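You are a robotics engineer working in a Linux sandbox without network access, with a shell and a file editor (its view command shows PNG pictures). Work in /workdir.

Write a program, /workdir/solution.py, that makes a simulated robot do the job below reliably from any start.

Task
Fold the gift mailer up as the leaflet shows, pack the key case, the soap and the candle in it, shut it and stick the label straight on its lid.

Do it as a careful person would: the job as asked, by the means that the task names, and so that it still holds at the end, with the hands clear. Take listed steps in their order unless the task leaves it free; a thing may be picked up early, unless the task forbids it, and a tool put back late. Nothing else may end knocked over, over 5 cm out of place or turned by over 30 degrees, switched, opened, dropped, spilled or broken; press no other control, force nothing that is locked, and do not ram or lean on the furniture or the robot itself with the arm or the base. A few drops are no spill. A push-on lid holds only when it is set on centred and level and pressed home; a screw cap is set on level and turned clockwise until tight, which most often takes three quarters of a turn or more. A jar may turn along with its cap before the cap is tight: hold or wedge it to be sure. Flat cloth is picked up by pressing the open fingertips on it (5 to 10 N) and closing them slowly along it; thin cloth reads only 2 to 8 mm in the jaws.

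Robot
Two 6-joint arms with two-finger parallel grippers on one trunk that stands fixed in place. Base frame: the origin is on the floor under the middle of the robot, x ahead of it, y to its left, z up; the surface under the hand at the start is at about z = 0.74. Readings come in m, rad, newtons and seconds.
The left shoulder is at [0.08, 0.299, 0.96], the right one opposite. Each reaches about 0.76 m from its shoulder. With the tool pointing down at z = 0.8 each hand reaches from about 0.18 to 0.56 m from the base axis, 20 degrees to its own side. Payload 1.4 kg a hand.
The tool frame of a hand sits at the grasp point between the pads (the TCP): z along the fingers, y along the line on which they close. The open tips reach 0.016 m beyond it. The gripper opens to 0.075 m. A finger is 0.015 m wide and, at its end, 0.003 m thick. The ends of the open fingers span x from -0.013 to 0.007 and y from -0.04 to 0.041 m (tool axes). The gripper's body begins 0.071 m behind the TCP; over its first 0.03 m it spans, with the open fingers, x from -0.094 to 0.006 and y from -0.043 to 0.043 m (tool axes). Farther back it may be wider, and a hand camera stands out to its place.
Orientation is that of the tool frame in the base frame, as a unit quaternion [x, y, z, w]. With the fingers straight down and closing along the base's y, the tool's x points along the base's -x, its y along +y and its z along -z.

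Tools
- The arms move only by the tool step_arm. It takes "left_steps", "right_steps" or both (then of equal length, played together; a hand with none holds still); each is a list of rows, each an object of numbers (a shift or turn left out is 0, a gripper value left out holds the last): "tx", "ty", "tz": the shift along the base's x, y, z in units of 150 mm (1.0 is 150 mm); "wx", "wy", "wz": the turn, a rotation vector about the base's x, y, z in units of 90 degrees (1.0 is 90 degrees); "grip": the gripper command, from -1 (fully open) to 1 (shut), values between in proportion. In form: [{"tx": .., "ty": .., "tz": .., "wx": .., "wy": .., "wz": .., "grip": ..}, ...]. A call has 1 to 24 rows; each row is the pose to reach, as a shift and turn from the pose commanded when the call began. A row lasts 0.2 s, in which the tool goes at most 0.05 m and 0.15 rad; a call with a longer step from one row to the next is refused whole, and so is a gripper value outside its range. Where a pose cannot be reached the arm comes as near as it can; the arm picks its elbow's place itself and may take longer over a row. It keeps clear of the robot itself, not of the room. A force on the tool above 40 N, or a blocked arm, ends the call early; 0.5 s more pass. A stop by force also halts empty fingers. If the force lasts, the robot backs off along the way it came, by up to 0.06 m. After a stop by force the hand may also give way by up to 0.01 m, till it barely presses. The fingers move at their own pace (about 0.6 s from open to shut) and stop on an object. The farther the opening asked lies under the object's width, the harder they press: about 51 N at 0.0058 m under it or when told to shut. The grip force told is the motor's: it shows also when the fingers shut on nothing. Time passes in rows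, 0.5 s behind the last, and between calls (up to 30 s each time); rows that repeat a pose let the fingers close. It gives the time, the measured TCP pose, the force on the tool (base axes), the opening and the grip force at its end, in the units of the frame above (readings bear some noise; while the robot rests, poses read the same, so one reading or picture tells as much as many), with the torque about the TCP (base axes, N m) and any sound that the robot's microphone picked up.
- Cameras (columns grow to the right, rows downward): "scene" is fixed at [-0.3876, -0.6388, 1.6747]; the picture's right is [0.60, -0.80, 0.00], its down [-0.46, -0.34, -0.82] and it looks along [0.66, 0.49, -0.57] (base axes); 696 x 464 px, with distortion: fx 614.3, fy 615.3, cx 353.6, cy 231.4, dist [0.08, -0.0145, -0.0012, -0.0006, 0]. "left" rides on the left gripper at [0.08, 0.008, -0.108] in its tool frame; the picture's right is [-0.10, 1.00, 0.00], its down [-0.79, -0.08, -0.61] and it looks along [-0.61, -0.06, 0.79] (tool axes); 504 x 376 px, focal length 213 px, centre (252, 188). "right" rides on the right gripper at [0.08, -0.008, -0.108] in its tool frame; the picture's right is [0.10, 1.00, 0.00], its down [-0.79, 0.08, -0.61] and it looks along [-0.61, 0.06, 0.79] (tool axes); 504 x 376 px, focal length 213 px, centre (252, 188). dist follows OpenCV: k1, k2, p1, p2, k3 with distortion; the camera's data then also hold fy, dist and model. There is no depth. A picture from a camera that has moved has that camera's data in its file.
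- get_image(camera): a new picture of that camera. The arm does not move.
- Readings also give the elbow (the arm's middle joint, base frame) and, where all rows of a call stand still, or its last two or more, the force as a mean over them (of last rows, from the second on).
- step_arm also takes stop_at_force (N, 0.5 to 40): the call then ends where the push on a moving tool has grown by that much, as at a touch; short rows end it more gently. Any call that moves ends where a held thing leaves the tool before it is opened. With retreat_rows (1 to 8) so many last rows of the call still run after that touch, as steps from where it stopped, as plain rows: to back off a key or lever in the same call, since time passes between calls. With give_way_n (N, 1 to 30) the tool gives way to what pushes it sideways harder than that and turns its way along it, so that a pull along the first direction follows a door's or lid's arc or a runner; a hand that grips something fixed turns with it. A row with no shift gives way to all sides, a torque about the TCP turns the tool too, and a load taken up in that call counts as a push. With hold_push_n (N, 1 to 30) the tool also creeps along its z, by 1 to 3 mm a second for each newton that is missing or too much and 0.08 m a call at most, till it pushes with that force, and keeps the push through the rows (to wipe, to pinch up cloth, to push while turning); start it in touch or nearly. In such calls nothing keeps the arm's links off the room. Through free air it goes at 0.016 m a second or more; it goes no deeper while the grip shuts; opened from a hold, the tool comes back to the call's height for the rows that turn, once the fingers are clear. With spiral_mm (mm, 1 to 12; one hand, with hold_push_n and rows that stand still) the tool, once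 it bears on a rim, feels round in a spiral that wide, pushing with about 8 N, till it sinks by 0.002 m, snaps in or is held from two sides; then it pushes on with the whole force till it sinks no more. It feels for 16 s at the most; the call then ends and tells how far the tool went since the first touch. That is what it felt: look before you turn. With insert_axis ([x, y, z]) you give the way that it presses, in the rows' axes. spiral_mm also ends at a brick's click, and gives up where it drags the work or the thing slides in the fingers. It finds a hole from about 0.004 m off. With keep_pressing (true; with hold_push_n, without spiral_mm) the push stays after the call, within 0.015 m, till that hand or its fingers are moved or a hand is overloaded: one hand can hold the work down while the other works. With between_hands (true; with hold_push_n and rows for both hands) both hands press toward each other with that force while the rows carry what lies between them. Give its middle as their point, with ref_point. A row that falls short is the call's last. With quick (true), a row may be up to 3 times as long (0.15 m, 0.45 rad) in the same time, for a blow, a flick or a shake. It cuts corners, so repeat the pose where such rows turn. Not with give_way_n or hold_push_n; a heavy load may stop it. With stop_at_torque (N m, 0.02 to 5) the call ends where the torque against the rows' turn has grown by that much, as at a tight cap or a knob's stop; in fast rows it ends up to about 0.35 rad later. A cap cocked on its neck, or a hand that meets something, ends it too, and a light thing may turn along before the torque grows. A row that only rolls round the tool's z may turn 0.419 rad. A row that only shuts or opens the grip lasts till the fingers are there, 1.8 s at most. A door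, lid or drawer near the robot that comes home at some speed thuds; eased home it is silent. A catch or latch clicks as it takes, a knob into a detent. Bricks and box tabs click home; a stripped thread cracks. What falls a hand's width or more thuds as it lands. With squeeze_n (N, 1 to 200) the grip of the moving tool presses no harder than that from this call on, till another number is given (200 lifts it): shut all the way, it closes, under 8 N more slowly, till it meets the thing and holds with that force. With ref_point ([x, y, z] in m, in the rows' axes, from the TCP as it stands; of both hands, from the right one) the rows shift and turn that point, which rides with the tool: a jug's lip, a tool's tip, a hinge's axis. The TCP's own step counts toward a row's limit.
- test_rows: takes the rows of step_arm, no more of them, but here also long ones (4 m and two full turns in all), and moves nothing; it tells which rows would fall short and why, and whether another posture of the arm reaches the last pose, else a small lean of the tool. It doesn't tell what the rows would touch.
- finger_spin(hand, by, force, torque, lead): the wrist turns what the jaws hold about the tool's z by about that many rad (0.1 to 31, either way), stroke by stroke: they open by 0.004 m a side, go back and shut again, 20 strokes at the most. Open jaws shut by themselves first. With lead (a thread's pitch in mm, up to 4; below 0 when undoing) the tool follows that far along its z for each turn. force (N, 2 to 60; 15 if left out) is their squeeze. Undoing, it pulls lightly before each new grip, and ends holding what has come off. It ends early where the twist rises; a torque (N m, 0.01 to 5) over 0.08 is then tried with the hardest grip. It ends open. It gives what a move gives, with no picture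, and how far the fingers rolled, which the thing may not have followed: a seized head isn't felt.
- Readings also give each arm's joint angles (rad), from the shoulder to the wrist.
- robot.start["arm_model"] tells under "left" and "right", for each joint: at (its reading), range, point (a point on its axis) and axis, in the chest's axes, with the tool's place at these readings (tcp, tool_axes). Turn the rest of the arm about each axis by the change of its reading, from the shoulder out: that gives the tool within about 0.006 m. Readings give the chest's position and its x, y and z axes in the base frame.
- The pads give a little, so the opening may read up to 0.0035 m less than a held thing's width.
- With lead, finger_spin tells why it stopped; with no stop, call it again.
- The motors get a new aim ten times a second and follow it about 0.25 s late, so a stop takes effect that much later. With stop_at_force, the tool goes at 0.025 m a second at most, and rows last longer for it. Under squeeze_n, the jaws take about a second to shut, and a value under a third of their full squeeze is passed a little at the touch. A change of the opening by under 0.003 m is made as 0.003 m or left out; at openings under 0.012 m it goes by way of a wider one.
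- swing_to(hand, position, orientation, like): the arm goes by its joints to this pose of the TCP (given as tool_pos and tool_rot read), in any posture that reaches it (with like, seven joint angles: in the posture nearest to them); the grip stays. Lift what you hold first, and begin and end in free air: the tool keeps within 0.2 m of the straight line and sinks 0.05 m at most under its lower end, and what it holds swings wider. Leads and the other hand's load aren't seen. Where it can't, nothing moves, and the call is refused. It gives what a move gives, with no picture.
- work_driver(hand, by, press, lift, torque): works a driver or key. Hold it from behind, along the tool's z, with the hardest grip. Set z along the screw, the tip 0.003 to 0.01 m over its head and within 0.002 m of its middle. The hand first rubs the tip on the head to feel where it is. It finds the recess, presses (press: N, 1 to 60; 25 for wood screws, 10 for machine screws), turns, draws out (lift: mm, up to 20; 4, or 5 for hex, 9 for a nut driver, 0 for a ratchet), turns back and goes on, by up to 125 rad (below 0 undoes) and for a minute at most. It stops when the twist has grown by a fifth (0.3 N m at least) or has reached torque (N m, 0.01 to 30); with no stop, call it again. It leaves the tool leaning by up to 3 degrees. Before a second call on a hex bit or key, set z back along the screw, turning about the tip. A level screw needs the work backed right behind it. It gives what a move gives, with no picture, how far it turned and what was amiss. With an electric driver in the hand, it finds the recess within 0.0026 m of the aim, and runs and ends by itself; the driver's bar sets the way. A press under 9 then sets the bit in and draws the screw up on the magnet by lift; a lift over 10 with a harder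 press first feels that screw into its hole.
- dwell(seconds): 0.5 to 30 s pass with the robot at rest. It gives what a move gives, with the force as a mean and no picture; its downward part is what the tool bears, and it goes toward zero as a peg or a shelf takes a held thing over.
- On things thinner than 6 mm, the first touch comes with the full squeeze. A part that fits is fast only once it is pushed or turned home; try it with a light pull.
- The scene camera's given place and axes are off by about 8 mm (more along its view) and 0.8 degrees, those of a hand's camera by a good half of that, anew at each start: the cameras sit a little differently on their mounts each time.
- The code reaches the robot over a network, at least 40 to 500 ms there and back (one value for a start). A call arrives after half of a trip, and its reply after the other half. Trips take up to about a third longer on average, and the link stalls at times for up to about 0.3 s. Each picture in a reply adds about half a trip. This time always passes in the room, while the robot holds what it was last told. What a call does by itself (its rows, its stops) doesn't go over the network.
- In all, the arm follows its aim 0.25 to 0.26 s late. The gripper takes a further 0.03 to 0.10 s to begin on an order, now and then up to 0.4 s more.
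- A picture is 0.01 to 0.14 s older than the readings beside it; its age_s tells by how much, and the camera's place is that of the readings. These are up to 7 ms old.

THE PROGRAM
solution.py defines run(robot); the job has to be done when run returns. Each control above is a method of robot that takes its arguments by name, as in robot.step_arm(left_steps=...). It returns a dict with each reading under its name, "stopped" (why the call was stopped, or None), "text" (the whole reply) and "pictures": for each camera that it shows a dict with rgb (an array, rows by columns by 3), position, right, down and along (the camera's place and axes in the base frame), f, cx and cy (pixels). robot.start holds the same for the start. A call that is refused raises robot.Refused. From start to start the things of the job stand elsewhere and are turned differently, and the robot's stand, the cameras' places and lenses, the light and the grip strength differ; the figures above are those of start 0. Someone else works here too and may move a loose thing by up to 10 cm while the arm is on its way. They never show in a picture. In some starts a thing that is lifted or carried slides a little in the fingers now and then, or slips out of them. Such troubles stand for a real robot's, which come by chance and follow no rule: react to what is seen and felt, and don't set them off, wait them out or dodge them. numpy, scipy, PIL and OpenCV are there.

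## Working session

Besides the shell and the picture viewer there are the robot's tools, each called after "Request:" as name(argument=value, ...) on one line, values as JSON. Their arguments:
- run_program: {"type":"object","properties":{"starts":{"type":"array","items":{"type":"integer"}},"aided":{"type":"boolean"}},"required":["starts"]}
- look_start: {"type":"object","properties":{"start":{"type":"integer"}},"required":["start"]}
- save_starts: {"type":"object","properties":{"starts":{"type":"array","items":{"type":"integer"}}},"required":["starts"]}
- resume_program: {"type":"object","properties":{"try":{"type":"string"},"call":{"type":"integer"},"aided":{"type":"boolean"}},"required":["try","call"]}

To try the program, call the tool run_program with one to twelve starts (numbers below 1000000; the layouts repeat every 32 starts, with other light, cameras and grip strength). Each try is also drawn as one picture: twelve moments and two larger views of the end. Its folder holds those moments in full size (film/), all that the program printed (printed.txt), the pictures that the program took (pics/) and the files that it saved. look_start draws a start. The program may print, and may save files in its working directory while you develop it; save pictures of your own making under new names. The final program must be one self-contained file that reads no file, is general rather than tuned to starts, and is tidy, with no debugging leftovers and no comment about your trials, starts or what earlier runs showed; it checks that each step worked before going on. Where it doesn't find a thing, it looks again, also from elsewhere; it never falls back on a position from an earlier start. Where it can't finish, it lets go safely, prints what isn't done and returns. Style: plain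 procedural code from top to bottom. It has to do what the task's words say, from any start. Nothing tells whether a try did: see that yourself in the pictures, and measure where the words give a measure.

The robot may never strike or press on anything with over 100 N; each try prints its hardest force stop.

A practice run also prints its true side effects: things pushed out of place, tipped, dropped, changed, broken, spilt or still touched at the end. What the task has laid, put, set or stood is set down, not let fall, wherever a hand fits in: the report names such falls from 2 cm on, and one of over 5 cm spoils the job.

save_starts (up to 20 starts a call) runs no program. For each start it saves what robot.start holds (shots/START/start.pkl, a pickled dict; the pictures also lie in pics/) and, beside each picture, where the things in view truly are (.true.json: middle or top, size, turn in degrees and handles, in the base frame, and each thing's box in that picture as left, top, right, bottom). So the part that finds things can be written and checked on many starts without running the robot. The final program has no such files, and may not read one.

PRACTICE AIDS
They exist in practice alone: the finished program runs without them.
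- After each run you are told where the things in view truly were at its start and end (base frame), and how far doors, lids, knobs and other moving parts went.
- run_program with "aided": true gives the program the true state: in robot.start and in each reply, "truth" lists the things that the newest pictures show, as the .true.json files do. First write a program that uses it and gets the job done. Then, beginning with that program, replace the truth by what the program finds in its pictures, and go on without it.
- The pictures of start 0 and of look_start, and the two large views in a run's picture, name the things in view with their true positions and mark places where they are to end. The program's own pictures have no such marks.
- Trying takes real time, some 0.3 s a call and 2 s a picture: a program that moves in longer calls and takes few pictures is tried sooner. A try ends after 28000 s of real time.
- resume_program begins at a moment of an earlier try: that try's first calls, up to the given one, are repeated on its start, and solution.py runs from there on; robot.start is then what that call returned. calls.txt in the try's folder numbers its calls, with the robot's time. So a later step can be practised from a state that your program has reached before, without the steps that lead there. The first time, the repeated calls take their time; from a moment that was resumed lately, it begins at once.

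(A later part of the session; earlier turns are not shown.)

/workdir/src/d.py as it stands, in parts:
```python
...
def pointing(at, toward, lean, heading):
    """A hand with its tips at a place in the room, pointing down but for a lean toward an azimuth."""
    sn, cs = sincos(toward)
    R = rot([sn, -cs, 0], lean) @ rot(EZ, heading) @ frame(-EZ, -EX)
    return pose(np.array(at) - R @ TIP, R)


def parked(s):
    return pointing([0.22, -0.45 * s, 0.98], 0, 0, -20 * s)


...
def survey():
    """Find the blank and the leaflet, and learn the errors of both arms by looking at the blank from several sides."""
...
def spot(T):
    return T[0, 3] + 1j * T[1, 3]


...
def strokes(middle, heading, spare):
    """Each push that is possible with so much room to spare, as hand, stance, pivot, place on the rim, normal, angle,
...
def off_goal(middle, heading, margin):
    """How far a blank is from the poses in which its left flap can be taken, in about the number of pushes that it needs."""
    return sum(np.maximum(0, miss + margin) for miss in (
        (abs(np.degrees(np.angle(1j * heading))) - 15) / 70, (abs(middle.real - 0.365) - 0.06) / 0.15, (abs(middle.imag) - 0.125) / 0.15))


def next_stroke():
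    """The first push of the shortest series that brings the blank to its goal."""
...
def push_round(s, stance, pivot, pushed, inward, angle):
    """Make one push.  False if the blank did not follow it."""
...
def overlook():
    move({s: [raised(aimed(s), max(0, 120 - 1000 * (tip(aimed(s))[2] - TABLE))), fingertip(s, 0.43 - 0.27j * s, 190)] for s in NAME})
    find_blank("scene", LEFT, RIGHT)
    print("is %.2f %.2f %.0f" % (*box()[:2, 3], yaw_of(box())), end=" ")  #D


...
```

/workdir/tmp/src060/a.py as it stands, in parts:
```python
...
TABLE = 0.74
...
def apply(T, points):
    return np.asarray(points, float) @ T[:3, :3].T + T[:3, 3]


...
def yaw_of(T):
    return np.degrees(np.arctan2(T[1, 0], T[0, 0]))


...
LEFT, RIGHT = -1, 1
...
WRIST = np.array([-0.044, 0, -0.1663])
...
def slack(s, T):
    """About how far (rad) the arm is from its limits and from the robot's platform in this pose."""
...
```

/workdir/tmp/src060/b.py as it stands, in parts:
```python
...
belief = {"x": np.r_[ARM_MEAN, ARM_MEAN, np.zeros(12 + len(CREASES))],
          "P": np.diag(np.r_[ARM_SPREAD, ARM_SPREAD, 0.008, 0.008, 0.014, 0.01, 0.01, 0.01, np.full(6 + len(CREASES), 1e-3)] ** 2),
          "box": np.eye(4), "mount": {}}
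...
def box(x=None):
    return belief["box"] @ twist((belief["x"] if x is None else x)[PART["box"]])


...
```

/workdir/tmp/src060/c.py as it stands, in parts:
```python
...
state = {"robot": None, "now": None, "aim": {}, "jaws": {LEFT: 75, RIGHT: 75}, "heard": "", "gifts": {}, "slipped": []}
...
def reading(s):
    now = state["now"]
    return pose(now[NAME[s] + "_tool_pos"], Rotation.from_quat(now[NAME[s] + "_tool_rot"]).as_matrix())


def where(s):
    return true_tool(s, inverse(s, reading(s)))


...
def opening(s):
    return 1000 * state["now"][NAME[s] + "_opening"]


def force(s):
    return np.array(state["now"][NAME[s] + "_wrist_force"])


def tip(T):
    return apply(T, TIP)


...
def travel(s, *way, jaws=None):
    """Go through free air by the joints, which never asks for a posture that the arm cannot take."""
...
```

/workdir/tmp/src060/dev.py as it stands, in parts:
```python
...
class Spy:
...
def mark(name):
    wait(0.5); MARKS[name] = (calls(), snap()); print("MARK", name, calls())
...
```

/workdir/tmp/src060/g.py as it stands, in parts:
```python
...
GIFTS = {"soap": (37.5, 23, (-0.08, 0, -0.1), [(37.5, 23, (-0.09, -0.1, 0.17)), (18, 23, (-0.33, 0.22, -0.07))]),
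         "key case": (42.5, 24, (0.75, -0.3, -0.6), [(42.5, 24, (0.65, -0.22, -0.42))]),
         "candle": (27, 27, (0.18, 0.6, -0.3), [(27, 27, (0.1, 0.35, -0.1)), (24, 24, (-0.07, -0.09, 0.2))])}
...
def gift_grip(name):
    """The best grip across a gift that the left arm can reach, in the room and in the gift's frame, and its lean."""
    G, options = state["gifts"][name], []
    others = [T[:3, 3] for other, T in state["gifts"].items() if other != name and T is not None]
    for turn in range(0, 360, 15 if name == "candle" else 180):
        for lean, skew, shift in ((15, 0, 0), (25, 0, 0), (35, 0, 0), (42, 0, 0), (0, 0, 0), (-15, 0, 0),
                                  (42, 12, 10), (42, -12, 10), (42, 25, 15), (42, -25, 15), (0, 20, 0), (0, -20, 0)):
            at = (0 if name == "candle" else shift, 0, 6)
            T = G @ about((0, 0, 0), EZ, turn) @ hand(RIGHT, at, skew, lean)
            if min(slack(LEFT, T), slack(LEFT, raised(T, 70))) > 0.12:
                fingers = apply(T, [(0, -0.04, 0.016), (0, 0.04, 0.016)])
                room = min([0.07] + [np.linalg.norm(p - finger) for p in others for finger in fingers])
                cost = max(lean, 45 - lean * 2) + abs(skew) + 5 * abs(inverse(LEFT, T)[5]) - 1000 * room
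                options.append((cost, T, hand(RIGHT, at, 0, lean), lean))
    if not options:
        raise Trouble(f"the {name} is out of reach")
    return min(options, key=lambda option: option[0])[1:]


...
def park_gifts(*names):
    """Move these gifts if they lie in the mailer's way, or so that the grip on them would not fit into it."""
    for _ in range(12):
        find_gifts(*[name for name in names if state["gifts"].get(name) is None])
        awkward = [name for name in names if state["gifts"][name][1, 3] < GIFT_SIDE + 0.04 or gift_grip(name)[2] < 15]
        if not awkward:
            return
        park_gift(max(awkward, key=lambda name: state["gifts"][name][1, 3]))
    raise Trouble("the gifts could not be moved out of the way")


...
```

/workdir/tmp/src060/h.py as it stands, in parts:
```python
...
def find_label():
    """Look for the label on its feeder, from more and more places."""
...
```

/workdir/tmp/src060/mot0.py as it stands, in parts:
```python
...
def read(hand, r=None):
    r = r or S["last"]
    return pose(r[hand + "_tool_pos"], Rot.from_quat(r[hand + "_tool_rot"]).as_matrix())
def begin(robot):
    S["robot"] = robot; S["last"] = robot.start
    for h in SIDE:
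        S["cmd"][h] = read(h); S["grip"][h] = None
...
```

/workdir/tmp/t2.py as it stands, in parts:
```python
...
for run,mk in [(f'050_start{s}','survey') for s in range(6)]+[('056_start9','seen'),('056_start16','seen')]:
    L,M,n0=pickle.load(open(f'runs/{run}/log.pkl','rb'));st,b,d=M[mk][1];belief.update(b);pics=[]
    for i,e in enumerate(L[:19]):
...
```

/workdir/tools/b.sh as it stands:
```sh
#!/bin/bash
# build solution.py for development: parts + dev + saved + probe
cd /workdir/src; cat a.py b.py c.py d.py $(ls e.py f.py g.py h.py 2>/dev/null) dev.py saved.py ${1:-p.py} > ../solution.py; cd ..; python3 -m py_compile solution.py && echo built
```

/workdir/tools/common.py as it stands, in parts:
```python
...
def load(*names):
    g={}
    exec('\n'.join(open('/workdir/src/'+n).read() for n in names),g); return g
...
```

```bash
cd /workdir; cat > tools/tg.py <<'E'
# tg.py RUN from to name: true place of a thing and the left tips (room, mm) at each call
import sys; sys.path.insert(0,'/workdir/tools')
from common import *
g=load('a.py','b.py','c.py','d.py','dev.py');np.set_printoptions(precision=0);globals().update({k:v for k,v in g.items() if not k.startswith('__')})
L,M,n0=pickle.load(open(glob.glob(f'/workdir/runs/{sys.argv[1]}*')[0]+'/log.pkl','rb'));a=int(sys.argv[2])
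st,b,d=min([(i+1+n0,e[3][2]) for i,e in enumerate(L) if e[3]],key=lambda k:abs(k[0]-a))[1];belief.update(b)
for i in range(a,min(len(L)+n0,int(sys.argv[3]))+1):
    r=L[i-1-n0][1];state['now']=r;k=next((k for k in r.get('truth',[]) if k['name']==sys.argv[4]),None)
    print(i,L[i-1-n0][0][:4],k and (1000*np.array(k['centre'])),k and k.get('yaw'),*([1000*tip(where(LEFT)),round(opening(LEFT)),np.round(force(LEFT))] if 'left_tool_pos' in r else []))
E
python3 tools/tg.py 060_start7 34 60 candle; python3 - <<'E'
import pickle,numpy as np
TH=pickle.load(open('/workdir/tmp/TH.pkl','rb'))
o=[]
for s in range(32):
    for n in ('soap','key case','candle'):
        c=TH[s][n].get('centre',TH[s][n].get('top'));o.append((round(np.hypot(c[0]-0.06,c[1]-0.3),3),s,n,c[:2],TH[s][n].get('yaw')))
for k in sorted(o)[::-1][:12]: print(k)
print(sorted(o)[:5])
E
```

```text
34 step [671. 258. 749.] 16.0 [500. 456. 778.] 45 [-5. -1.  1.]
35 step [671. 258. 749.] 16.0 [499. 455. 753.] 45 [-0. -0.  0.]
36 step [671. 258. 749.] 16.0 [500. 456. 750.] 45 [-1. -2. -0.]
37 step [671. 258. 749.] 16.0 [500. 456. 747.] 45 [0. 1. 0.]
38 step [671. 258. 749.] 16.0 [500. 455. 746.] 45 [-1. -0.  4.]
39 step [671. 258. 749.] 16.0 [500. 455. 746.] 50 [ 1. -1.  0.]
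40 step [671. 258. 749.] 16.0 [500. 455. 845.] 30 [ 4.  0. -1.]
41 step [671. 258. 749.] 16.0 [670. 253. 818.] 75 [-0. -0.  1.]
42 get_ [671. 258. 749.] 16.0
43 step [732. 321. 749.] 12.0 [674. 247. 751.] 75 [-5.  0.  0.]
44 step [732. 321. 749.] 12.0 [674. 247. 746.] 75 [-2.  0.  1.]
45 step [732. 321. 749.] 12.0 [676. 247. 747.] 0 [-5. -0.  1.]
46 step [732. 321. 749.] 12.0 [676. 249. 746.] 75 [3. 0. 0.]
47 step [732. 321. 749.] 12.0 [673. 247. 813.] 75 [-6.  0. -1.]
48 step [732. 321. 749.] 12.0 [676. 246. 816.] 75 [-8.  1. -0.]
49 get_ [732. 321. 749.] 12.0
(np.float64(0.612), 7, 'candle', [0.671, 0.258], 16.0)
(np.float64(0.606), 31, 'candle', [0.664, 0.354], -163.0)
(np.float64(0.593), 9, 'key case', [0.653, 0.314], 112.0)
(np.float64(0.59), 2, 'key case', [0.645, 0.223], 25.0)
(np.float64(0.585), 20, 'key case', [0.644, 0.333], 51.0)
(np.float64(0.584), 13, 'soap', [0.641, 0.354], -138.0)
(np.float64(0.58), 12, 'candle', [0.638, 0.348], -111.0)
(np.float64(0.564), 11, 'key case', [0.62, 0.368], 164.0)
(np.float64(0.563), 4, 'soap', [0.615, 0.397], 32.0)
(np.float64(0.561), 29, 'candle', [0.621, 0.299], -127.0)
(np.float64(0.554), 3, 'candle', [0.601, 0.417], 88.0)
(np.float64(0.552), 14, 'candle', [0.573, 0.096], 165.0)
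[(np.float64(0.195), 6, 'key case', [0.255, 0.297], 90.0), (np.float64(0.205), 30, 'key case', [0.247, 0.215], 93.0), (np.float64(0.227), 21, 'key case', [0.286, 0.32], 12.0), (np.float64(0.239), 19, 'soap', [0.299, 0.292], -121.0), (np.float64(0.248), 22, 'soap', [0.307, 0.279], -88.0)]
```

```bash
cd /workdir; sed -n 1,30p tools/body.py | cut -c1-220; cat > tmp/t.py <<'E'
import sys; sys.path.insert(0,'/workdir/tools')
from common import *
g=load('a.py','b.py','c.py','d.py');globals().update({k:v for k,v in g.items() if not k.startswith('__')})
for z in (6,46,76):
 for sl in (0.12,0.02,-0.1):
  o=''
  for lean in (42,45,48,52):
      rs=[r for r in np.arange(0.45,0.8,0.002) if slack(LEFT,pointing((0.06+r,0.3,TABLE+z/1000),0,lean,0))>sl]
      o+=f' {lean}:{rs[-1]:.3f}'
  print(z,sl,o)
E
python3 tmp/t.py
```

```text
import sys; sys.path.insert(0,'/workdir/tools')
from common import *
from scipy.spatial import ConvexHull, cKDTree
G=load('a.py','b.py','c.py'); globals().update({k:v for k,v in G.items() if not k.startswith('__')}); ik=inverse
def boxp(x,y,z): return np.array([(a,b,c) for a in x for b in y for c in z],float)
def cyl(a,b,r,n=12):
    a,b=np.array(a,float),np.array(b,float);d=(b-a)/np.linalg.norm(b-a);u=np.cross(d,[.3,.5,.8]);u/=np.linalg.norm(u);v=np.cross(d,u)
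    return np.array([p+r*(np.cos(t)*u+np.sin(t)*v) for p in(a,b) for t in np.arange(n)*2*np.pi/n])
def hand_parts(opening):
    o=opening*500;P={}
    sec=[(16,-5,6,2.5,2.5),(3.5,-19,7,3,4),(-18,-36,6.5,4,10),(-32,-60,6,5,16),(-42,-94,6,6,19),(-58,-94,6,8,22)]
    for s in(1,-1):
        for i,(a,b) in enumerate(zip(sec,sec[1:])):
            P[f'finger{s}_{i}']=np.array([p for z,x0,x1,t0,t1 in(a,b) for p in((x0,s*o,z),(x1,s*o,z),(x0,s*(o+t0),z),(x1,s*(o+t1),z))])
    P['rail']=boxp((-94,6),(-43,43),(-58,-90));P['motor']=cyl((-44,0,-90),(-44,0,-145),29)
    P['wrist']=cyl((-44,0,-145),(-44,0,-195),30)
    P['stalk']=cyl((-20,0,-120),(85,0,-121),6);P['camera']=boxp((76,100),(-16,16),(-104,-130))
    return {k:v/1000 for k,v in P.items()}
def arm_parts(hand,T,opening):
    P={k:apply(T,v) for k,v in hand_parts(opening).items()}
    q=ik(hand,T)
    if q is not None:
        _,J,A=forward(hand,q);w=apply(T,[-0.044,0,-0.1663])
        a5=A[4]*-hand;P['j5']=cyl(w+a5*0.03,w+a5*0.09,0.033);P['j4']=cyl(J[3]-A[3]*0.035,J[3]+A[3]*0.035,0.032);P['l4']=cyl(J[3],w+a5*0.05,0.024)
        up=np.cross(J[3]-J[2],A[3]);P['fore']=cyl(J[2]+(J[3]-J[2])*0.2+0.045*up/np.linalg.norm(up),J[3],0.03);P['upper']=cyl(J[1],J[2],0.034)
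    return P
def draw(im,p,C,parts,col=(0,255,255),sc=1):
    for v in parts.values():
        if (apply(inv(C),v)[:,2]<0.02).any(): continue
        uv=G['project'](p,C,v)*sc+(sc-1)/2
6 0.12  42:0.670 45:0.682 48:0.692 52:0.706
6 0.02  42:0.672 45:0.684 48:0.694 52:0.708
6 -0.1  42:0.674 45:0.684 48:0.696 52:0.710
46 0.12  42:0.668 45:0.680 48:0.692 52:0.706
46 0.02  42:0.670 45:0.682 48:0.694 52:0.708
46 -0.1  42:0.672 45:0.684 48:0.694 52:0.710
76 0.12  42:0.664 45:0.676 48:0.688 52:0.704
76 0.02  42:0.666 45:0.678 48:0.690 52:0.706
76 -0.1  42:0.668 45:0.680 48:0.692 52:0.708
```

```bash
cd /workdir; python3 - <<'E'
s=open('src/g.py').read()
s=s.replace("(42, 0, 0), (0, 0, 0), (-15, 0, 0),\n                                  (42, 12, 10), (42, -12, 10), (42, 25, 15), (42, -25, 15), (0, 20, 0), (0, -20, 0)):",
"(42, 0, 0), (0, 0, 0), (-15, 0, 0), (0, 20, 0), (0, -20, 0),\n                                  *[(far, skew, 5 + abs(skew) / 2.5) for far in (42, 48) for skew in (0, 12, -12, 25, -25)]):")
s=s.replace("or gift_grip(name)[2] < 15]","or not 15 <= gift_grip(name)[2] <= 42]")
open('src/g.py','w').write(s)
E
cat > src/p1.py <<'E'
@guarded
def run(robot):
    begin(Spy(robot)); survey(); find_label(); travel(RIGHT, parked(RIGHT)); park_gifts(*GIFTS); mark("parked")
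    overlook(); print(); rng = np.random.default_rng(int(1e4 * abs(box()[1, 3])))
    for k in range(10):
        state["mode"] = (k + int(1e4 * abs(state["label"][1, 3]))) % 2
        h = np.exp(1j * np.radians(yaw_of(box())))
        if off_goal(spot(box()), h, 0) and not state.get("there"):
            r = next_stroke()
        else:
            if not state.get("there"): print("THERE")
            state["there"] = 1; o = strokes(spot(box()), h, 0); o = o[(abs(o[:, 5]) > 0.4) & (abs(o[:, 6] - 0.42) < 0.13)]
            kinds = np.unique(o[:, [1, 3]], axis=0); o = o[(o[:, [1, 3]] == kinds[rng.integers(len(kinds))]).all(1)]; r = o[rng.integers(len(o))]
        s, stance, pivot, pushed, inward, angle, *_ = r
        print("LR"[int(s.real > 0)], round(np.angle(stance, True)), "%.0f,%.0f" % (1000 * pushed.real, 1000 * pushed.imag), round(np.degrees(angle.real)), end=": ")
        if not push_round(int(s.real), stance, pivot, pushed, inward, angle.real):
            state["slipped"].append(pushed)
E
tools/b.sh p1.py
```

```text
built
```

Request:
run_program(starts=[1,29,12,8,16,7], aided=true)

```text
start 1: the program ran to its end; ended at 277 s after 150 calls; force stops 1, the hardest at 40 N; side effects: gift box lid is still touched; picture: runs/061_start1/film.png
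truly, at the start (base frame, m): gift mailer middle [0.476, 0.043, 0.741], turned 119.0 degrees; key case middle [0.288, 0.488, 0.748], turned -33.0 degrees; gift mailer inside top [0.472, 0.041, 0.743], turned 119.0 degrees; soap middle [0.304, 0.351, 0.748], turned -180.0 degrees; candle middle [0.408, 0.374, 0.749], turned -90.0 degrees; label middle [0.293, -0.325, 0.815], turned -112.0 degrees; label feeder middle [0.328, -0.34, 0.777], turned -112.0 degrees; gift mailer right inner wall middle [0.381, 0.217, 0.741], turned to -0.0 degrees (shut 90.0, open 0.0); gift mailer right wall top middle [0.399, 0.184, 0.741], turned to -0.0 degrees (shut 90.0, open 0.0); gift mailer right outer wall middle [0.417, 0.151, 0.741], turned to -0.0 degrees (shut 90.0, open 0.0); gift mailer right back ear middle [0.35, 0.097, 0.741], turned to 0.0 degrees (shut 90.0, open 0.0); gift mailer left lid wing middle [0.375, -0.128, 0.741], turned to 0.0 degrees (shut 90.0, open 0.0); gift mailer right lid wing middle [0.278, 0.052, 0.741], turned to 0.0 degrees (shut 90.0, open 0.0); gift mailer right front ear middle [0.499, 0.178, 0.741], turned to -0.0 degrees (shut 90.0, open 0.0); gift mailer tuck flap middle [0.255, -0.077, 0.741], turned to -0.0 degrees (shut 90.0, open 0.0); gift mailer left back ear middle [0.453, -0.092, 0.741], turned to 0.0 degrees (shut 90.0, open 0.0)
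truly, at the end (base frame, m): gift mailer middle [0.304, -0.056, 0.742], turned -60.0 degrees; key case middle [0.288, 0.488, 0.748], turned -33.0 degrees; gift mailer inside top [0.307, -0.054, 0.743], turned -60.0 degrees; soap middle [0.387, 0.563, 0.748], turned -142.0 degrees; candle middle [0.433, 0.453, 0.749], turned -73.0 degrees; label middle [0.293, -0.325, 0.815], turned -112.0 degrees; gift mailer lid middle [0.451, 0.03, 0.741], turned to 0.0 degrees (shut 90.0, open 0.0); gift mailer left back ear middle [0.323, 0.08, 0.742], turned to 0.2 degrees (shut 90.0, open 0.0); gift mailer left wall top middle [0.223, 0.083, 0.742], turned to 0.6 degrees (shut 90.0, open 0.0); gift mailer left outer wall middle [0.242, 0.05, 0.742], turned to 0.0 degrees (shut 90.0, open 0.0); gift mailer left inner wall middle [0.204, 0.115, 0.742], turned to 0.5 degrees (shut 90.0, open 0.0); gift mailer back wall middle [0.378, -0.013, 0.742], turned to -0.0 degrees (shut 90.0, open 0.0); gift mailer tuck flap middle [0.521, 0.07, 0.742], turned to 0.1 degrees (shut 90.0, open 0.0); gift mailer right lid wing middle [0.502, -0.059, 0.742], turned to 1.0 degrees (shut 90.0, open 0.0); gift mailer left lid wing middle [0.399, 0.118, 0.742], turned to 0.2 degrees (shut 90.0, open 0.0); gift mailer right back ear middle [0.431, -0.107, 0.742], turned to 0.2 degrees (shut 90.0, open 0.0)
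truly, parts that move: gift mailer right inner wall turns from 90 (shut) to 0 (open) degrees: -0 at the start, -0 to 0.1 on the way, 0.1 at the end; gift mailer right wall top turns from 90 (shut) to 0 (open) degrees: -0 at the start, -0.1 to 0.1 on the way, -0.1 at the end; gift mailer right outer wall turns from 90 (shut) to 0 (open) degrees: -0 at the start, -0 to 0.5 on the way, 0 at the end; gift mailer right back ear turns from 90 (shut) to 0 (open) degrees: 0 at the start, -0.1 to 0.2 on the way, 0.2 at the end; gift mailer left lid wing turns from 90 (shut) to 0 (open) degrees: 0 at the start, 0 to 0.2 on the way, 0.2 at the end; gift mailer right lid wing turns from 90 (shut) to 0 (open) degrees: 0 at the start, 0 to 1.1 on the way, 1 at the end; gift mailer right front ear turns from 90 (shut) to 0 (open) degrees: -0 at the start, -0 to -0 on the way, 0 at the end; gift mailer tuck flap turns from 90 (shut) to 0 (open) degrees: -0 at the start, -0 to 0.1 on the way, 0.1 at the end
7 leaflet 0.680 survey [-0 0 -0|0 0 0] 
label None 0.30 -0.32
can 52 soa 45 MARK parked 50
is 0.48 0.04 118 
L 0 160,-50 35: 3 1 -0 P lag35 is 0.40 0.02 155 miss 15 1
L 90 -132,-85 80: 3 1 -0 H lag10 is 0.27 0.11 -126 miss 9 -1
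R -90 137,180 35: 2 0 0 P lag24 is 0.33 0.09 -96 miss 17 -5
THERE
L 90 -210,47 35: 4 -0 -1 H lag11 is 0.34 0.01 -63 miss 12 -2
R 0 210,47 -60: 2 1 1 P lag30 is 0.32 0.09 -116 miss 19 -7
L 0 -210,47 50: 3 0 -0 H lag10 is 0.30 -0.03 -71 miss 23 -4
L 90 -160,50 25: 3 -1 0 P lag75 STOP 150 stopped in row 7 (left hand):  FAILED Trouble('stopped in row 7 (left hand): the force on the tool passed its limit at 40 N (the readings are from after the stop); the commanded pose is no [('run', 1827), ('push_round', 920), ('go', 636), ('move', 632)]

start 29: the program ran to its end; ended at 343 s after 164 calls; force stops 1, the hardest at 40 N; side effects: gift box right side is still touched; picture: runs/061_start29/film.png
truly, at the start (base frame, m): gift mailer middle [0.498, -0.004, 0.741], turned 41.0 degrees; key case middle [0.37, 0.426, 0.748], turned 22.0 degrees; gift mailer inside top [0.496, -0.001, 0.743], turned 41.0 degrees; soap middle [0.502, 0.461, 0.748], turned -49.0 degrees; candle middle [0.621, 0.299, 0.749], turned -127.0 degrees; label middle [0.469, -0.273, 0.815], turned -57.0 degrees; gift mailer tuck flap middle [0.333, 0.185, 0.741], turned to -0.0 degrees (shut 90.0, open 0.0); gift mailer lid middle [0.386, 0.124, 0.741], turned to -0.0 degrees (shut 90.0, open 0.0); gift mailer right lid wing middle [0.464, 0.191, 0.741], turned to 0.0 degrees (shut 90.0, open 0.0); gift mailer left lid wing middle [0.31, 0.057, 0.741], turned to 0.0 degrees (shut 90.0, open 0.0); label feeder middle [0.501, -0.252, 0.777], turned -57.0 degrees; gift mailer back wall middle [0.442, 0.061, 0.741], turned to -0.0 degrees (shut 90.0, open 0.0); gift mailer right back ear middle [0.524, 0.13, 0.741], turned to 0.0 degrees (shut 90.0, open 0.0); gift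 mailer left back ear middle [0.362, -0.011, 0.741], turned to 0.0 degrees (shut 90.0, open 0.0); gift mailer left inner wall middle [0.349, -0.134, 0.741], turned to -0.0 degrees (shut 90.0, open 0.0); gift mailer left wall top middle [0.377, -0.11, 0.741], turned to -0.0 degrees (shut 90.0, open 0.0)
truly, at the end (base frame, m): gift mailer middle [0.371, 0.052, 0.741], turned -84.0 degrees; key case middle [0.336, 0.457, 0.748], turned 29.0 degrees; gift mailer inside top [0.375, 0.052, 0.743], turned -84.0 degrees; soap middle [0.502, 0.461, 0.748], turned -49.0 degrees; candle middle [0.435, 0.57, 0.749], turned -98.0 degrees; label middle [0.469, -0.273, 0.815], turned -57.0 degrees; gift mailer right outer wall middle [0.383, -0.071, 0.741], turned to -0.0 degrees (shut 90.0, open 0.0); gift mailer right wall top middle [0.387, -0.108, 0.742], turned to 0.5 degrees (shut 90.0, open 0.0); gift mailer left lid wing middle [0.53, 0.17, 0.742], turned to -0.0 degrees (shut 90.0, open 0.0); gift mailer right inner wall middle [0.39, -0.145, 0.742], turned to 0.2 degrees (shut 90.0, open 0.0); gift mailer right back ear middle [0.466, -0.047, 0.742], turned to 0.0 degrees (shut 90.0, open 0.0); gift mailer right front ear middle [0.298, -0.063, 0.742], turned to 1.0 degrees (shut 90.0, open 0.0); gift mailer left back ear middle [0.445, 0.167, 0.742], turned to 0.1 degrees (shut 90.0, open 0.0); gift mailer lid middle [0.541, 0.068, 0.742], turned to -0.0 degrees (shut 90.0, open 0.0); gift mailer back wall middle [0.457, 0.06, 0.742], turned to 0.0 degrees (shut 90.0, open 0.0); gift mailer front wall middle [0.286, 0.044, 0.742], turned to 0.0 degrees (shut 90.0, open 0.0)
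truly, parts that move: gift mailer tuck flap turns from 90 (shut) to 0 (open) degrees: -0 at the start, -0 to -0 on the way, 0 at the end; gift mailer lid turns from 90 (shut) to 0 (open) degrees: -0 at the start, -0 to -0 on the way, -0 at the end; gift mailer right lid wing turns from 90 (shut) to 0 (open) degrees: 0 at the start, 0 to 0.8 on the way, 0.8 at the end; gift mailer left lid wing turns from 90 (shut) to 0 (open) degrees: 0 at the start, 0 to 0.1 on the way, -0 at the end; gift mailer back wall turns from 90 (shut) to 0 (open) degrees: -0 at the start, -0 to -0 on the way, 0 at the end; gift mailer right back ear turns from 90 (shut) to 0 (open) degrees: 0 at the start, -0.1 to 0.1 on the way, 0 at the end; gift mailer left back ear turns from 90 (shut) to 0 (open) degrees: 0 at the start, 0 to 0.1 on the way, 0.1 at the end; gift mailer left inner wall turns from 90 (shut) to 0 (open) degrees: -0 at the start, -0 to -0 on the way, 0 at the end
7 leaflet 0.756 survey [?] 
label (0.41, -0.33, 6, 0) 0.47 -0.28
key 47 can 52 MARK parked 55
is 0.50 -0.01 41 
L 0 129,157 15: 2 0 1 H lag19 is 0.50 0.02 55 miss 5 -1
R 0 -160,-50 -35: 2 -0 -0 P lag41 is 0.46 0.02 25 miss 28 -5
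R -90 -160,-50 -20: 3 -0 1 H lag4 is 0.45 0.06 4 miss 4 0
L 90 -72,245 -20: 3 -1 -1 P lag21 is 0.46 0.06 -16 miss 11 1
R 0 132,-85 -35: 1 2 1 H lag9 is 0.39 0.04 -48 miss 6 -3
R 0 210,47 -40: 1 1 -0 P lag23 is 0.36 0.08 -83 miss 14 -5
THERE
L 90 -160,50 25: 2 -1 -0 H lag5 is 0.32 0.03 -58 miss 4 0
L 90 -137,180 -40: 2 -1 -3 P lag63 STOP 164 stopped in row 5 (left hand):  FAILED Trouble('stopped in row 5 (left hand): the force on the tool passed its limit at 40 N (the readings are from after the stop); the commanded pose is no [('run', 1827), ('push_round', 920), ('go', 636), ('move', 632)]

start 12: the program ran to its end; ended at 240 s after 144 calls; force stops 0; side effects: none; picture: runs/061_start12/film.png
truly, at the start (base frame, m): gift mailer middle [0.516, 0.061, 0.741], turned 56.0 degrees; key case middle [0.411, 0.34, 0.748], turned 39.0 degrees; gift mailer inside top [0.512, 0.063, 0.743], turned 56.0 degrees; soap middle [0.561, 0.443, 0.748], turned 36.0 degrees; candle middle [0.638, 0.348, 0.749], turned -111.0 degrees; label middle [0.511, -0.317, 0.815], turned -113.0 degrees; gift mailer left lid wing middle [0.318, 0.071, 0.741], turned to 0.0 degrees (shut 90.0, open 0.0); gift mailer left back ear middle [0.385, 0.019, 0.741], turned to 0.0 degrees (shut 90.0, open 0.0); gift mailer left inner wall middle [0.405, -0.103, 0.741], turned to -0.0 degrees (shut 90.0, open 0.0); gift mailer left wall top middle [0.425, -0.072, 0.741], turned to -0.0 degrees (shut 90.0, open 0.0); gift mailer left outer wall middle [0.447, -0.041, 0.741], turned to -0.0 degrees (shut 90.0, open 0.0); gift mailer lid middle [0.375, 0.156, 0.741], turned to -0.0 degrees (shut 90.0, open 0.0); gift mailer back wall middle [0.444, 0.109, 0.741], turned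 to -0.0 degrees (shut 90.0, open 0.0); gift mailer left front ear middle [0.525, -0.076, 0.741], turned to -0.0 degrees (shut 90.0, open 0.0); gift mailer tuck flap middle [0.308, 0.202, 0.741], turned to -0.0 degrees (shut 90.0, open 0.0); gift mailer front wall middle [0.587, 0.013, 0.741], turned to 0.0 degrees (shut 90.0, open 0.0)
truly, at the end (base frame, m): gift mailer middle [0.359, 0.032, 0.742], turned -121.0 degrees; key case middle [0.347, 0.452, 0.748], turned 29.0 degrees; gift mailer inside top [0.362, 0.03, 0.743], turned -121.0 degrees; soap middle [0.561, 0.443, 0.748], turned 36.0 degrees; candle middle [0.449, 0.509, 0.749], turned -88.0 degrees; label middle [0.511, -0.317, 0.815], turned -113.0 degrees; gift mailer left front ear middle [0.342, 0.168, 0.742], turned to 0.8 degrees (shut 90.0, open 0.0); gift mailer left outer wall middle [0.422, 0.137, 0.742], turned to 0.0 degrees (shut 90.0, open 0.0); gift mailer left lid wing middle [0.557, 0.032, 0.742], turned to 0.0 degrees (shut 90.0, open 0.0); gift mailer front wall middle [0.285, 0.076, 0.742], turned to 1.0 degrees (shut 90.0, open 0.0); gift mailer left wall top middle [0.442, 0.169, 0.742], turned to -0.0 degrees (shut 90.0, open 0.0); gift mailer left back ear middle [0.487, 0.08, 0.742], turned to 0.1 degrees (shut 90.0, open 0.0); gift mailer left inner wall middle [0.461, 0.201, 0.742], turned to -0.0 degrees (shut 90.0, open 0.0); gift mailer back wall middle [0.432, -0.013, 0.742], turned to -0.0 degrees (shut 90.0, open 0.0); gift mailer lid middle [0.505, -0.056, 0.742], turned to 0.0 degrees (shut 90.0, open 0.0); gift mailer tuck flap middle [0.574, -0.098, 0.742], turned to -0.0 degrees (shut 90.0, open 0.0)
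truly, parts that move: gift mailer left lid wing turns from 90 (shut) to 0 (open) degrees: 0 at the start, -1.6 to 0.1 on the way, 0 at the end; gift mailer left back ear turns from 90 (shut) to 0 (open) degrees: 0 at the start, 0 to 0.1 on the way, 0.1 at the end; gift mailer left inner wall turns from 90 (shut) to 0 (open) degrees: -0 at the start, -0 to -0 on the way, -0 at the end; gift mailer left wall top turns from 90 (shut) to 0 (open) degrees: -0 at the start, -0 to -0 on the way, -0 at the end; gift mailer left outer wall turns from 90 (shut) to 0 (open) degrees: -0 at the start, -0.5 to -0 on the way, 0 at the end; gift mailer lid turns from 90 (shut) to 0 (open) degrees: -0 at the start, -1.1 to 0.3 on the way, 0 at the end; gift mailer back wall turns from 90 (shut) to 0 (open) degrees: -0 at the start, -3 to -0 on the way, -0 at the end; gift mailer left front ear turns from 90 (shut) to 0 (open) degrees: -0 at the start, -0 to 0.8 on the way, 0.8 at the end
7 leaflet 0.792 survey [?] 
label (0.41, -0.33, 6, 0) 0.51 -0.32
can 52 key 48 MARK parked 52
is 0.51 0.06 56 
L -90 -72,245 -55: 5 -1 -8 H lag49 is 0.49 0.04 20 miss 48 -19
L 0 35,283 -25: 4 0 0 P lag14 is 0.47 -0.01 -3 miss 7 -3
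R -90 -60,-120 -40: 3 0 1 H lag5 is 0.45 0.07 -42 miss 8 -1
R 0 132,-85 -15: 2 0 0 P lag37 is 0.41 0.08 -56 miss 6 -1
R 0 210,47 -35: 2 2 1 H lag16 is 0.37 0.07 -88 miss 8 -2
THERE
L 90 -137,180 -30: -2 -1 -1 P lag26 SHORT 136  row 7 (row 7: the arm would meet the other arm; short by 0.009 m and 0.0 r
SHORT 137  row 1 (row 1: the arm would meet the other arm; short by 0.015 m and 0.0 r
is 0.35 0.03 -121 miss 8 2
R 0 35,283 -25: SHORT 141  row 4 (row 4: the arm can't take that pose from this posture; short by 0.0
STOP 142 stopped (left hand): the arm w SHORT 143  row 1 (row 1: the arm would meet the other arm; short by 0.014 m and 0.035
FAILED Refused('it found no way there; nothing moved') [('run', 1827), ('push_round', 902), ('travel', 651), ('resync', 665)]

start 8: the program ran to its end; ended at 299 s after 166 calls; force stops 0; side effects: none; picture: runs/061_start8/film.png
truly, at the start (base frame, m): gift mailer middle [0.481, 0.203, 0.741], turned 95.0 degrees; key case middle [0.345, 0.467, 0.748], turned -170.0 degrees; gift mailer inside top [0.477, 0.203, 0.743], turned 95.0 degrees; soap middle [0.332, 0.374, 0.748], turned 135.0 degrees; candle middle [0.479, 0.528, 0.749], turned -120.0 degrees; label middle [0.429, -0.271, 0.815], turned -112.0 degrees; gift mailer left lid wing middle [0.321, 0.086, 0.741], turned to 0.0 degrees (shut 90.0, open 0.0); gift mailer right lid wing middle [0.302, 0.289, 0.741], turned to 0.0 degrees (shut 90.0, open 0.0); gift mailer left back ear middle [0.407, 0.088, 0.741], turned to 0.0 degrees (shut 90.0, open 0.0); gift mailer tuck flap middle [0.231, 0.18, 0.741], turned to -0.0 degrees (shut 90.0, open 0.0); gift mailer lid middle [0.311, 0.187, 0.741], turned to -0.0 degrees (shut 90.0, open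 0.0); gift mailer right back ear middle [0.386, 0.303, 0.741], turned to 0.0 degrees (shut 90.0, open 0.0); gift mailer back wall middle [0.395, 0.195, 0.741], turned to -0.0 degrees (shut 90.0, open 0.0); gift mailer left wall top middle [0.496, 0.043, 0.741], turned to -0.0 degrees (shut 90.0, open 0.0); gift mailer left inner wall middle [0.499, 0.007, 0.741], turned to -0.0 degrees (shut 90.0, open 0.0); gift mailer right inner wall middle [0.462, 0.4, 0.741], turned to -0.0 degrees (shut 90.0, open 0.0)
truly, at the end (base frame, m): gift mailer middle [0.335, 0.04, 0.741], turned -76.0 degrees; key case middle [0.345, 0.467, 0.748], turned -170.0 degrees; gift mailer inside top [0.339, 0.041, 0.743], turned -76.0 degrees; soap middle [0.346, 0.565, 0.748], turned -137.0 degrees; candle middle [0.479, 0.528, 0.749], turned -120.0 degrees; label middle [0.429, -0.271, 0.815], turned -112.0 degrees; label feeder middle [0.464, -0.285, 0.777], turned -112.0 degrees; gift mailer left lid wing middle [0.476, 0.18, 0.742], turned to 1.4 degrees (shut 90.0, open 0.0); gift mailer left back ear middle [0.392, 0.165, 0.742], turned to 0.1 degrees (shut 90.0, open 0.0); gift mailer right inner wall middle [0.381, -0.152, 0.742], turned to -0.0 degrees (shut 90.0, open 0.0); gift mailer left inner wall middle [0.288, 0.233, 0.742], turned to 0.1 degrees (shut 90.0, open 0.0); gift mailer left wall top middle [0.297, 0.197, 0.742], turned to -0.1 degrees (shut 90.0, open 0.0); gift mailer right wall top middle [0.372, -0.116, 0.742], turned to 0.3 degrees (shut 90.0, open 0.0); gift mailer left outer wall middle [0.306, 0.16, 0.742], turned to 0.0 degrees (shut 90.0, open 0.0); gift mailer lid middle [0.5, 0.08, 0.742], turned to -0.0 degrees (shut 90.0, open 0.0); gift mailer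 right outer wall middle [0.363, -0.079, 0.742], turned to 0.0 degrees (shut 90.0, open 0.0)
truly, parts that move: gift mailer left lid wing turns from 90 (shut) to 0 (open) degrees: 0 at the start, 0 to 1.4 on the way, 1.4 at the end; gift mailer right lid wing turns from 90 (shut) to 0 (open) degrees: 0 at the start, 0 to 1.1 on the way, 0.5 at the end; gift mailer left back ear turns from 90 (shut) to 0 (open) degrees: 0 at the start, 0 to 0.1 on the way, 0.1 at the end; gift mailer tuck flap turns from 90 (shut) to 0 (open) degrees: -0 at the start, -0 to 0.1 on the way, 0 at the end; gift mailer lid turns from 90 (shut) to 0 (open) degrees: -0 at the start, -0 to 0.5 on the way, -0 at the end; gift mailer right back ear turns from 90 (shut) to 0 (open) degrees: 0 at the start, 0 to 0.2 on the way, 0.1 at the end; gift mailer back wall turns from 90 (shut) to 0 (open) degrees: -0 at the start, -0.1 to -0 on the way, 0 at the end; gift mailer left wall top turns from 90 (shut) to 0 (open) degrees: -0 at the start, -0.2 to 0.1 on the way, -0.1 at the end
7 leaflet 0.716 survey [-0 -0 -0|-0 0 -0] 
label (0.41, -0.33, 6, 0) 0.42 -0.27
soa 45 MARK parked 34
is 0.48 0.20 95 
L 90 115,201 -65: 3 0 1 H lag12 is 0.54 0.07 35 miss 6 -5
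R -90 -160,-50 -25: 2 0 -0 P lag43 is 0.48 0.07 12 miss 20 -2
R -90 -160,-50 -10: 3 -0 0 H lag4 is 0.46 0.08 2 miss 1 -0
L 0 115,201 -15: 2 0 2 P lag6 SHORT 90  row 2 (row 2: the arm would meet the other arm; short by 0.011 m and 0.0 r
is 0.46 0.03 -11 miss 3 -2
R 0 132,-85 -50: SHORT 94  row 1 (row 1: the arm would meet the other arm; short by 0.036 m and 0.087
SHORT 96  row 2 (row 2: the arm can't take that pose from this posture; short by 0.0
1 1 -0 H lag11 is 0.35 0.12 -58 miss 3 -3
L 90 -129,157 -30: 1 -0 -1 P lag11 is 0.37 0.07 -87 miss 7 -1
THERE
L 0 -160,50 25: 1 -1 -0 H lag9 is 0.34 0.06 -64 miss 4 -2
L 0 72,245 25: 1 0 -1 P lag16 is 0.29 0.03 -40 miss 4 -0
L 90 -137,180 -40: 1 -0 -0 H lag7 is 0.33 0.04 -77 miss 9 -3
FAILED ValueError('high <= 0') [('run', 1824), ('numpy.random._generator.Generator.integers', 677), ('numpy.random._bounded_integers._rand_int64', 1334)]

start 16: the program ran to its end; ended at 145 s after 76 calls; force stops 1, the hardest at 40 N; side effects: gift box is still touched; picture: runs/061_start16/film.png
truly, at the start (base frame, m): gift mailer middle [0.463, -0.096, 0.741], turned 30.0 degrees; key case middle [0.395, 0.369, 0.748], turned 85.0 degrees; gift mailer inside top [0.461, -0.093, 0.743], turned 30.0 degrees; soap middle [0.601, 0.339, 0.748], turned 111.0 degrees; candle middle [0.446, 0.258, 0.749], turned -54.0 degrees; label middle [0.383, -0.355, 0.815], turned -90.0 degrees; gift mailer left back ear middle [0.327, -0.078, 0.741], turned to 0.0 degrees (shut 90.0, open 0.0); gift mailer tuck flap middle [0.336, 0.121, 0.741], turned to -0.0 degrees (shut 90.0, open 0.0); gift mailer left wall top middle [0.324, -0.177, 0.741], turned to -0.0 degrees (shut 90.0, open 0.0); gift mailer left outer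 wall middle [0.357, -0.158, 0.741], turned to -0.0 degrees (shut 90.0, open 0.0); gift mailer left inner wall middle [0.292, -0.196, 0.741], turned to -0.0 degrees (shut 90.0, open 0.0); gift mailer lid middle [0.377, 0.051, 0.741], turned to -0.0 degrees (shut 90.0, open 0.0); gift mailer left lid wing middle [0.289, -0.001, 0.741], turned to 0.0 degrees (shut 90.0, open 0.0); gift mailer right lid wing middle [0.465, 0.102, 0.741], turned to 0.0 degrees (shut 90.0, open 0.0); gift mailer left front ear middle [0.413, -0.223, 0.741], turned to -0.0 degrees (shut 90.0, open 0.0); gift mailer back wall middle [0.419, -0.022, 0.741], turned to -0.0 degrees (shut 90.0, open 0.0)
truly, at the end (base frame, m): gift mailer middle [0.463, -0.096, 0.741], turned 30.0 degrees; key case middle [0.396, 0.451, 0.748], turned 24.0 degrees; gift mailer inside top [0.461, -0.093, 0.743], turned 30.0 degrees; soap middle [0.503, 0.51, 0.748], turned -154.0 degrees; candle middle [0.347, 0.559, 0.749], turned -2.0 degrees; label middle [0.383, -0.355, 0.815], turned -90.0 degrees; gift mailer tuck flap middle [0.338, 0.121, 0.741], turned to 0.0 degrees (shut 90.0, open 0.0); gift mailer left lid wing middle [0.29, 0.0, 0.742], turned to 0.0 degrees (shut 90.0, open 0.0); gift mailer back wall middle [0.42, -0.021, 0.742], turned to 0.0 degrees (shut 90.0, open 0.0); gift mailer front wall middle [0.506, -0.17, 0.742], turned to 0.0 degrees (shut 90.0, open 0.0); gift mailer lid middle [0.378, 0.052, 0.742], turned to -0.0 degrees (shut 90.0, open 0.0); gift mailer right outer wall middle [0.57, -0.035, 0.742], turned to 0.0 degrees (shut 90.0, open 0.0); gift mailer left outer wall middle [0.357, -0.158, 0.742], turned to 0.0 degrees (shut 90.0, open 0.0); gift mailer right back ear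 middle [0.514, 0.031, 0.742], turned to 0.0 degrees (shut 90.0, open 0.0); gift mailer right front ear middle [0.599, -0.116, 0.742], turned to 0.0 degrees (shut 90.0, open 0.0); gift mailer left back ear middle [0.328, -0.077, 0.742], turned to 0.0 degrees (shut 90.0, open 0.0)
truly, parts that move: gift mailer left back ear turns from 90 (shut) to 0 (open) degrees: 0 at the start, 0 to 0 on the way, 0 at the end; gift mailer tuck flap turns from 90 (shut) to 0 (open) degrees: -0 at the start, -0 to -0 on the way, 0 at the end; gift mailer left wall top turns from 90 (shut) to 0 (open) degrees: -0 at the start, -0 to -0 on the way, -0 at the end; gift mailer left outer wall turns from 90 (shut) to 0 (open) degrees: -0 at the start, -0 to -0 on the way, 0 at the end; gift mailer left inner wall turns from 90 (shut) to 0 (open) degrees: -0 at the start, -0 to -0 on the way, -0 at the end; gift mailer lid turns from 90 (shut) to 0 (open) degrees: -0 at the start, -0 to -0 on the way, -0 at the end; gift mailer left lid wing turns from 90 (shut) to 0 (open) degrees: 0 at the start, 0 to 0 on the way, 0 at the end; gift mailer right lid wing turns from 90 (shut) to 0 (open) degrees: 0 at the start, 0 to 0 on the way, 0 at the end
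7 leaflet 0.720 survey [-0 0 -0|0 0 0] 
label (0.41, -0.33, 6, 0) 0.38 -0.35
key 47 soa 45 can 52 MARK parked 65
is 0.46 -0.09 31 
L -90 -72,245 -30: 3 -1 STOP 76 stopped in row 16 (left hand): FAILED Trouble('stopped in row 16 (left hand): the force on the tool passed its limit at 40 N (the readings are from after the stop); the commanded pose is n [('run', 1827), ('push_round', 917), ('go', 636), ('move', 632)]

start 7: the program ran to its end; ended at 345 s after 164 calls; force stops 1, the hardest at 40 N; side effects: gift box is still touched; picture: runs/061_start7/film.png
truly, at the start (base frame, m): gift mailer middle [0.425, 0.04, 0.741], turned -83.0 degrees; key case middle [0.408, 0.523, 0.748], turned -42.0 degrees; gift mailer inside top [0.429, 0.04, 0.743], turned -83.0 degrees; soap middle [0.423, 0.375, 0.748], turned 59.0 degrees; candle middle [0.671, 0.258, 0.749], turned 16.0 degrees; label middle [0.389, -0.262, 0.815], turned -114.0 degrees; gift mailer right front ear middle [0.354, -0.077, 0.741], turned to -0.0 degrees (shut 90.0, open 0.0); gift mailer front wall middle [0.34, 0.029, 0.741], turned to 0.0 degrees (shut 90.0, open 0.0); gift mailer left inner wall middle [0.401, 0.236, 0.741], turned to -0.0 degrees (shut 90.0, open 0.0); gift mailer left wall top middle [0.405, 0.199, 0.741], turned to -0.0 degrees (shut 90.0, open 0.0); gift mailer right outer wall middle [0.44, -0.082, 0.741], turned to -0.0 degrees (shut 90.0, open 0.0); gift mailer right wall top middle [0.444, -0.12, 0.741], turned to -0.0 degrees (shut 90.0, open 0.0); gift mailer right inner wall middle [0.449, -0.157, 0.741], turned to -0.0 degrees (shut 90.0, open 0.0); gift mailer left outer wall middle [0.41, 0.162, 0.741], turned to -0.0 degrees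 (shut 90.0, open 0.0); gift mailer left front ear middle [0.328, 0.136, 0.741], turned to -0.0 degrees (shut 90.0, open 0.0); label feeder middle [0.424, -0.278, 0.777], turned -114.0 degrees
truly, at the end (base frame, m): gift mailer middle [0.366, 0.06, 0.741], turned -103.0 degrees; key case middle [0.408, 0.523, 0.748], turned -42.0 degrees; gift mailer inside top [0.37, 0.059, 0.743], turned -103.0 degrees; soap middle [0.498, 0.462, 0.748], turned 20.0 degrees; candle middle [0.496, 0.571, 0.749], turned 57.0 degrees; label middle [0.389, -0.262, 0.815], turned -114.0 degrees; gift mailer left lid wing middle [0.555, 0.121, 0.742], turned to 0.0 degrees (shut 90.0, open 0.0); gift mailer right outer wall middle [0.338, -0.06, 0.742], turned to 0.0 degrees (shut 90.0, open 0.0); gift mailer right back ear middle [0.424, -0.064, 0.742], turned to 0.1 degrees (shut 90.0, open 0.0); gift mailer back wall middle [0.45, 0.04, 0.742], turned to 0.0 degrees (shut 90.0, open 0.0); gift mailer right wall top middle [0.329, -0.096, 0.742], turned to 0.0 degrees (shut 90.0, open 0.0); gift mailer left back ear middle [0.473, 0.145, 0.742], turned to 0.1 degrees (shut 90.0, open 0.0); gift mailer right front ear middle [0.259, -0.025, 0.742], turned to 0.1 degrees (shut 90.0, open 0.0); gift mailer front wall middle [0.283, 0.08, 0.742], turned to 0.1 degrees (shut 90.0, open 0.0); gift mailer right inner wall middle [0.321, -0.132, 0.742], turned to 0.1 degrees (shut 90.0, open 0.0); gift mailer lid middle [0.532, 0.021, 0.742], turned to -0.0 degrees (shut 90.0, open 0.0)
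truly, parts that move: gift mailer right front ear turns from 90 (shut) to 0 (open) degrees: -0 at the start, -0 to 0.1 on the way, 0.1 at the end; gift mailer front wall turns from 90 (shut) to 0 (open) degrees: 0 at the start, 0 to 0.1 on the way, 0.1 at the end; gift mailer left inner wall turns from 90 (shut) to 0 (open) degrees: -0 at the start, -0 to -0 on the way, 0 at the end; gift mailer left wall top turns from 90 (shut) to 0 (open) degrees: -0 at the start, -0 to 0.3 on the way, -0 at the end; gift mailer right outer wall turns from 90 (shut) to 0 (open) degrees: -0 at the start, -0 to 0.6 on the way, 0 at the end; gift mailer right wall top turns from 90 (shut) to 0 (open) degrees: -0 at the start, -0.1 to 0.1 on the way, 0 at the end; gift mailer right inner wall turns from 90 (shut) to 0 (open) degrees: -0 at the start, -0 to 0.1 on the way, 0.1 at the end; gift mailer left outer wall turns from 90 (shut) to 0 (open) degrees: -0 at the start, -0 to 0.4 on the way, 0 at the end
7 leaflet 0.760 survey [0 0 -0|0 -0 -0] 
label (0.41, -0.33, 6, 0) 0.38 -0.27
soa 45 can 52 MARK parked 56
is 0.42 0.03 -84 
THERE
R -90 160,50 -25: 4 1 0 H lag7 is 0.38 0.11 -109 miss 4 -0
L 90 -160,50 25: 3 -0 -0 P lag29 is 0.32 0.08 -82 miss 10 2
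L 0 -137,180 -30: 2 1 2 H lag10 is 0.35 0.07 -107 miss 8 -4
R -90 132,85 25: 2 -1 -1 P lag21 is 0.39 0.09 -87 miss 11 -4
L 90 -210,47 25: 1 -0 0 H lag14 is 0.36 0.08 -64 miss 5 -2
L 0 -115,201 25: 2 0 1 P lag22 is 0.34 0.04 -43 miss 9 -4
R 0 210,47 -25: 2 0 -0 H lag22 is 0.32 0.06 -63 miss 11 -4
L 90 -137,180 -50: 1 0 -2 P lag50 STOP 164 stopped in row 7 (left hand):  FAILED Trouble('stopped in row 7 (left hand): the force on the tool passed its limit at 40 N (the readings are from after the stop); the commanded pose is no [('run', 1827), ('push_round', 920), ('go', 636), ('move', 632)]
```

```bash
cd /workdir; python3 - <<'E'
import pickle,numpy as np,sys
sys.path.insert(0,'/workdir/tools')
from common import *
g=load('a.py','b.py','c.py','d.py');globals().update({k:v for k,v in g.items() if not k.startswith('__')})
np.set_printoptions(precision=3,suppress=True)
for run,cs in (('061_start8',(89,90,91,94,95,96)),('061_start12',(135,136,137,141,142))):
    L,M,n0=pickle.load(open(f'runs/{run}/log.pkl','rb'))
    for c in cs:
        r=L[c-1][1]
        if 'left_tool_pos' not in r: continue
        state['now']=r
        print(c,L[c-1][0],tip(reading(LEFT)),tip(reading(RIGHT)),apply(reading(LEFT),WRIST),apply(reading(RIGHT),WRIST),r['text'].split('time')[0][:420].replace('\n',' ') if c in (90,94,96,142) else '')
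E
```

```text
89 step_arm [0.623 0.199 0.811] [0.268 0.078 0.811] [0.584 0.205 0.994] [0.285 0.118 0.994] 
90 step_arm [0.623 0.199 0.863] [0.269 0.078 0.849] [0.583 0.206 1.046] [0.286 0.118 1.032] 
94 step_arm [0.624 0.199 0.863] [0.269 0.078 0.85 ] [0.583 0.206 1.046] [0.286 0.117 1.032] 
95 swing_to [0.624 0.199 0.863] [ 0.587 -0.074  0.803] [0.583 0.206 1.046] [ 0.553 -0.085  0.988] 
96 step_arm [0.642 0.178 0.841] [ 0.587 -0.076  0.802] [0.601 0.187 1.024] [ 0.553 -0.087  0.986] 
135 step_arm [0.592 0.055 0.742] [0.284 0.08  0.743] [0.558 0.113 0.917] [0.304 0.113 0.927] 
136 step_arm [0.591 0.056 0.79 ] [0.285 0.081 0.776] [0.556 0.121 0.963] [0.305 0.113 0.96 ] 
137 step_arm [0.591 0.056 0.816] [0.285 0.081 0.786] [0.556 0.121 0.988] [0.304 0.113 0.97 ] 
141 step_arm [0.591 0.056 0.816] [0.371 0.135 0.75 ] [0.556 0.122 0.988] [0.348 0.165 0.934] 
142 swing_to [0.591 0.057 0.815] [0.364 0.124 0.766] [0.556 0.122 0.988] [0.377 0.135 0.953] 
```

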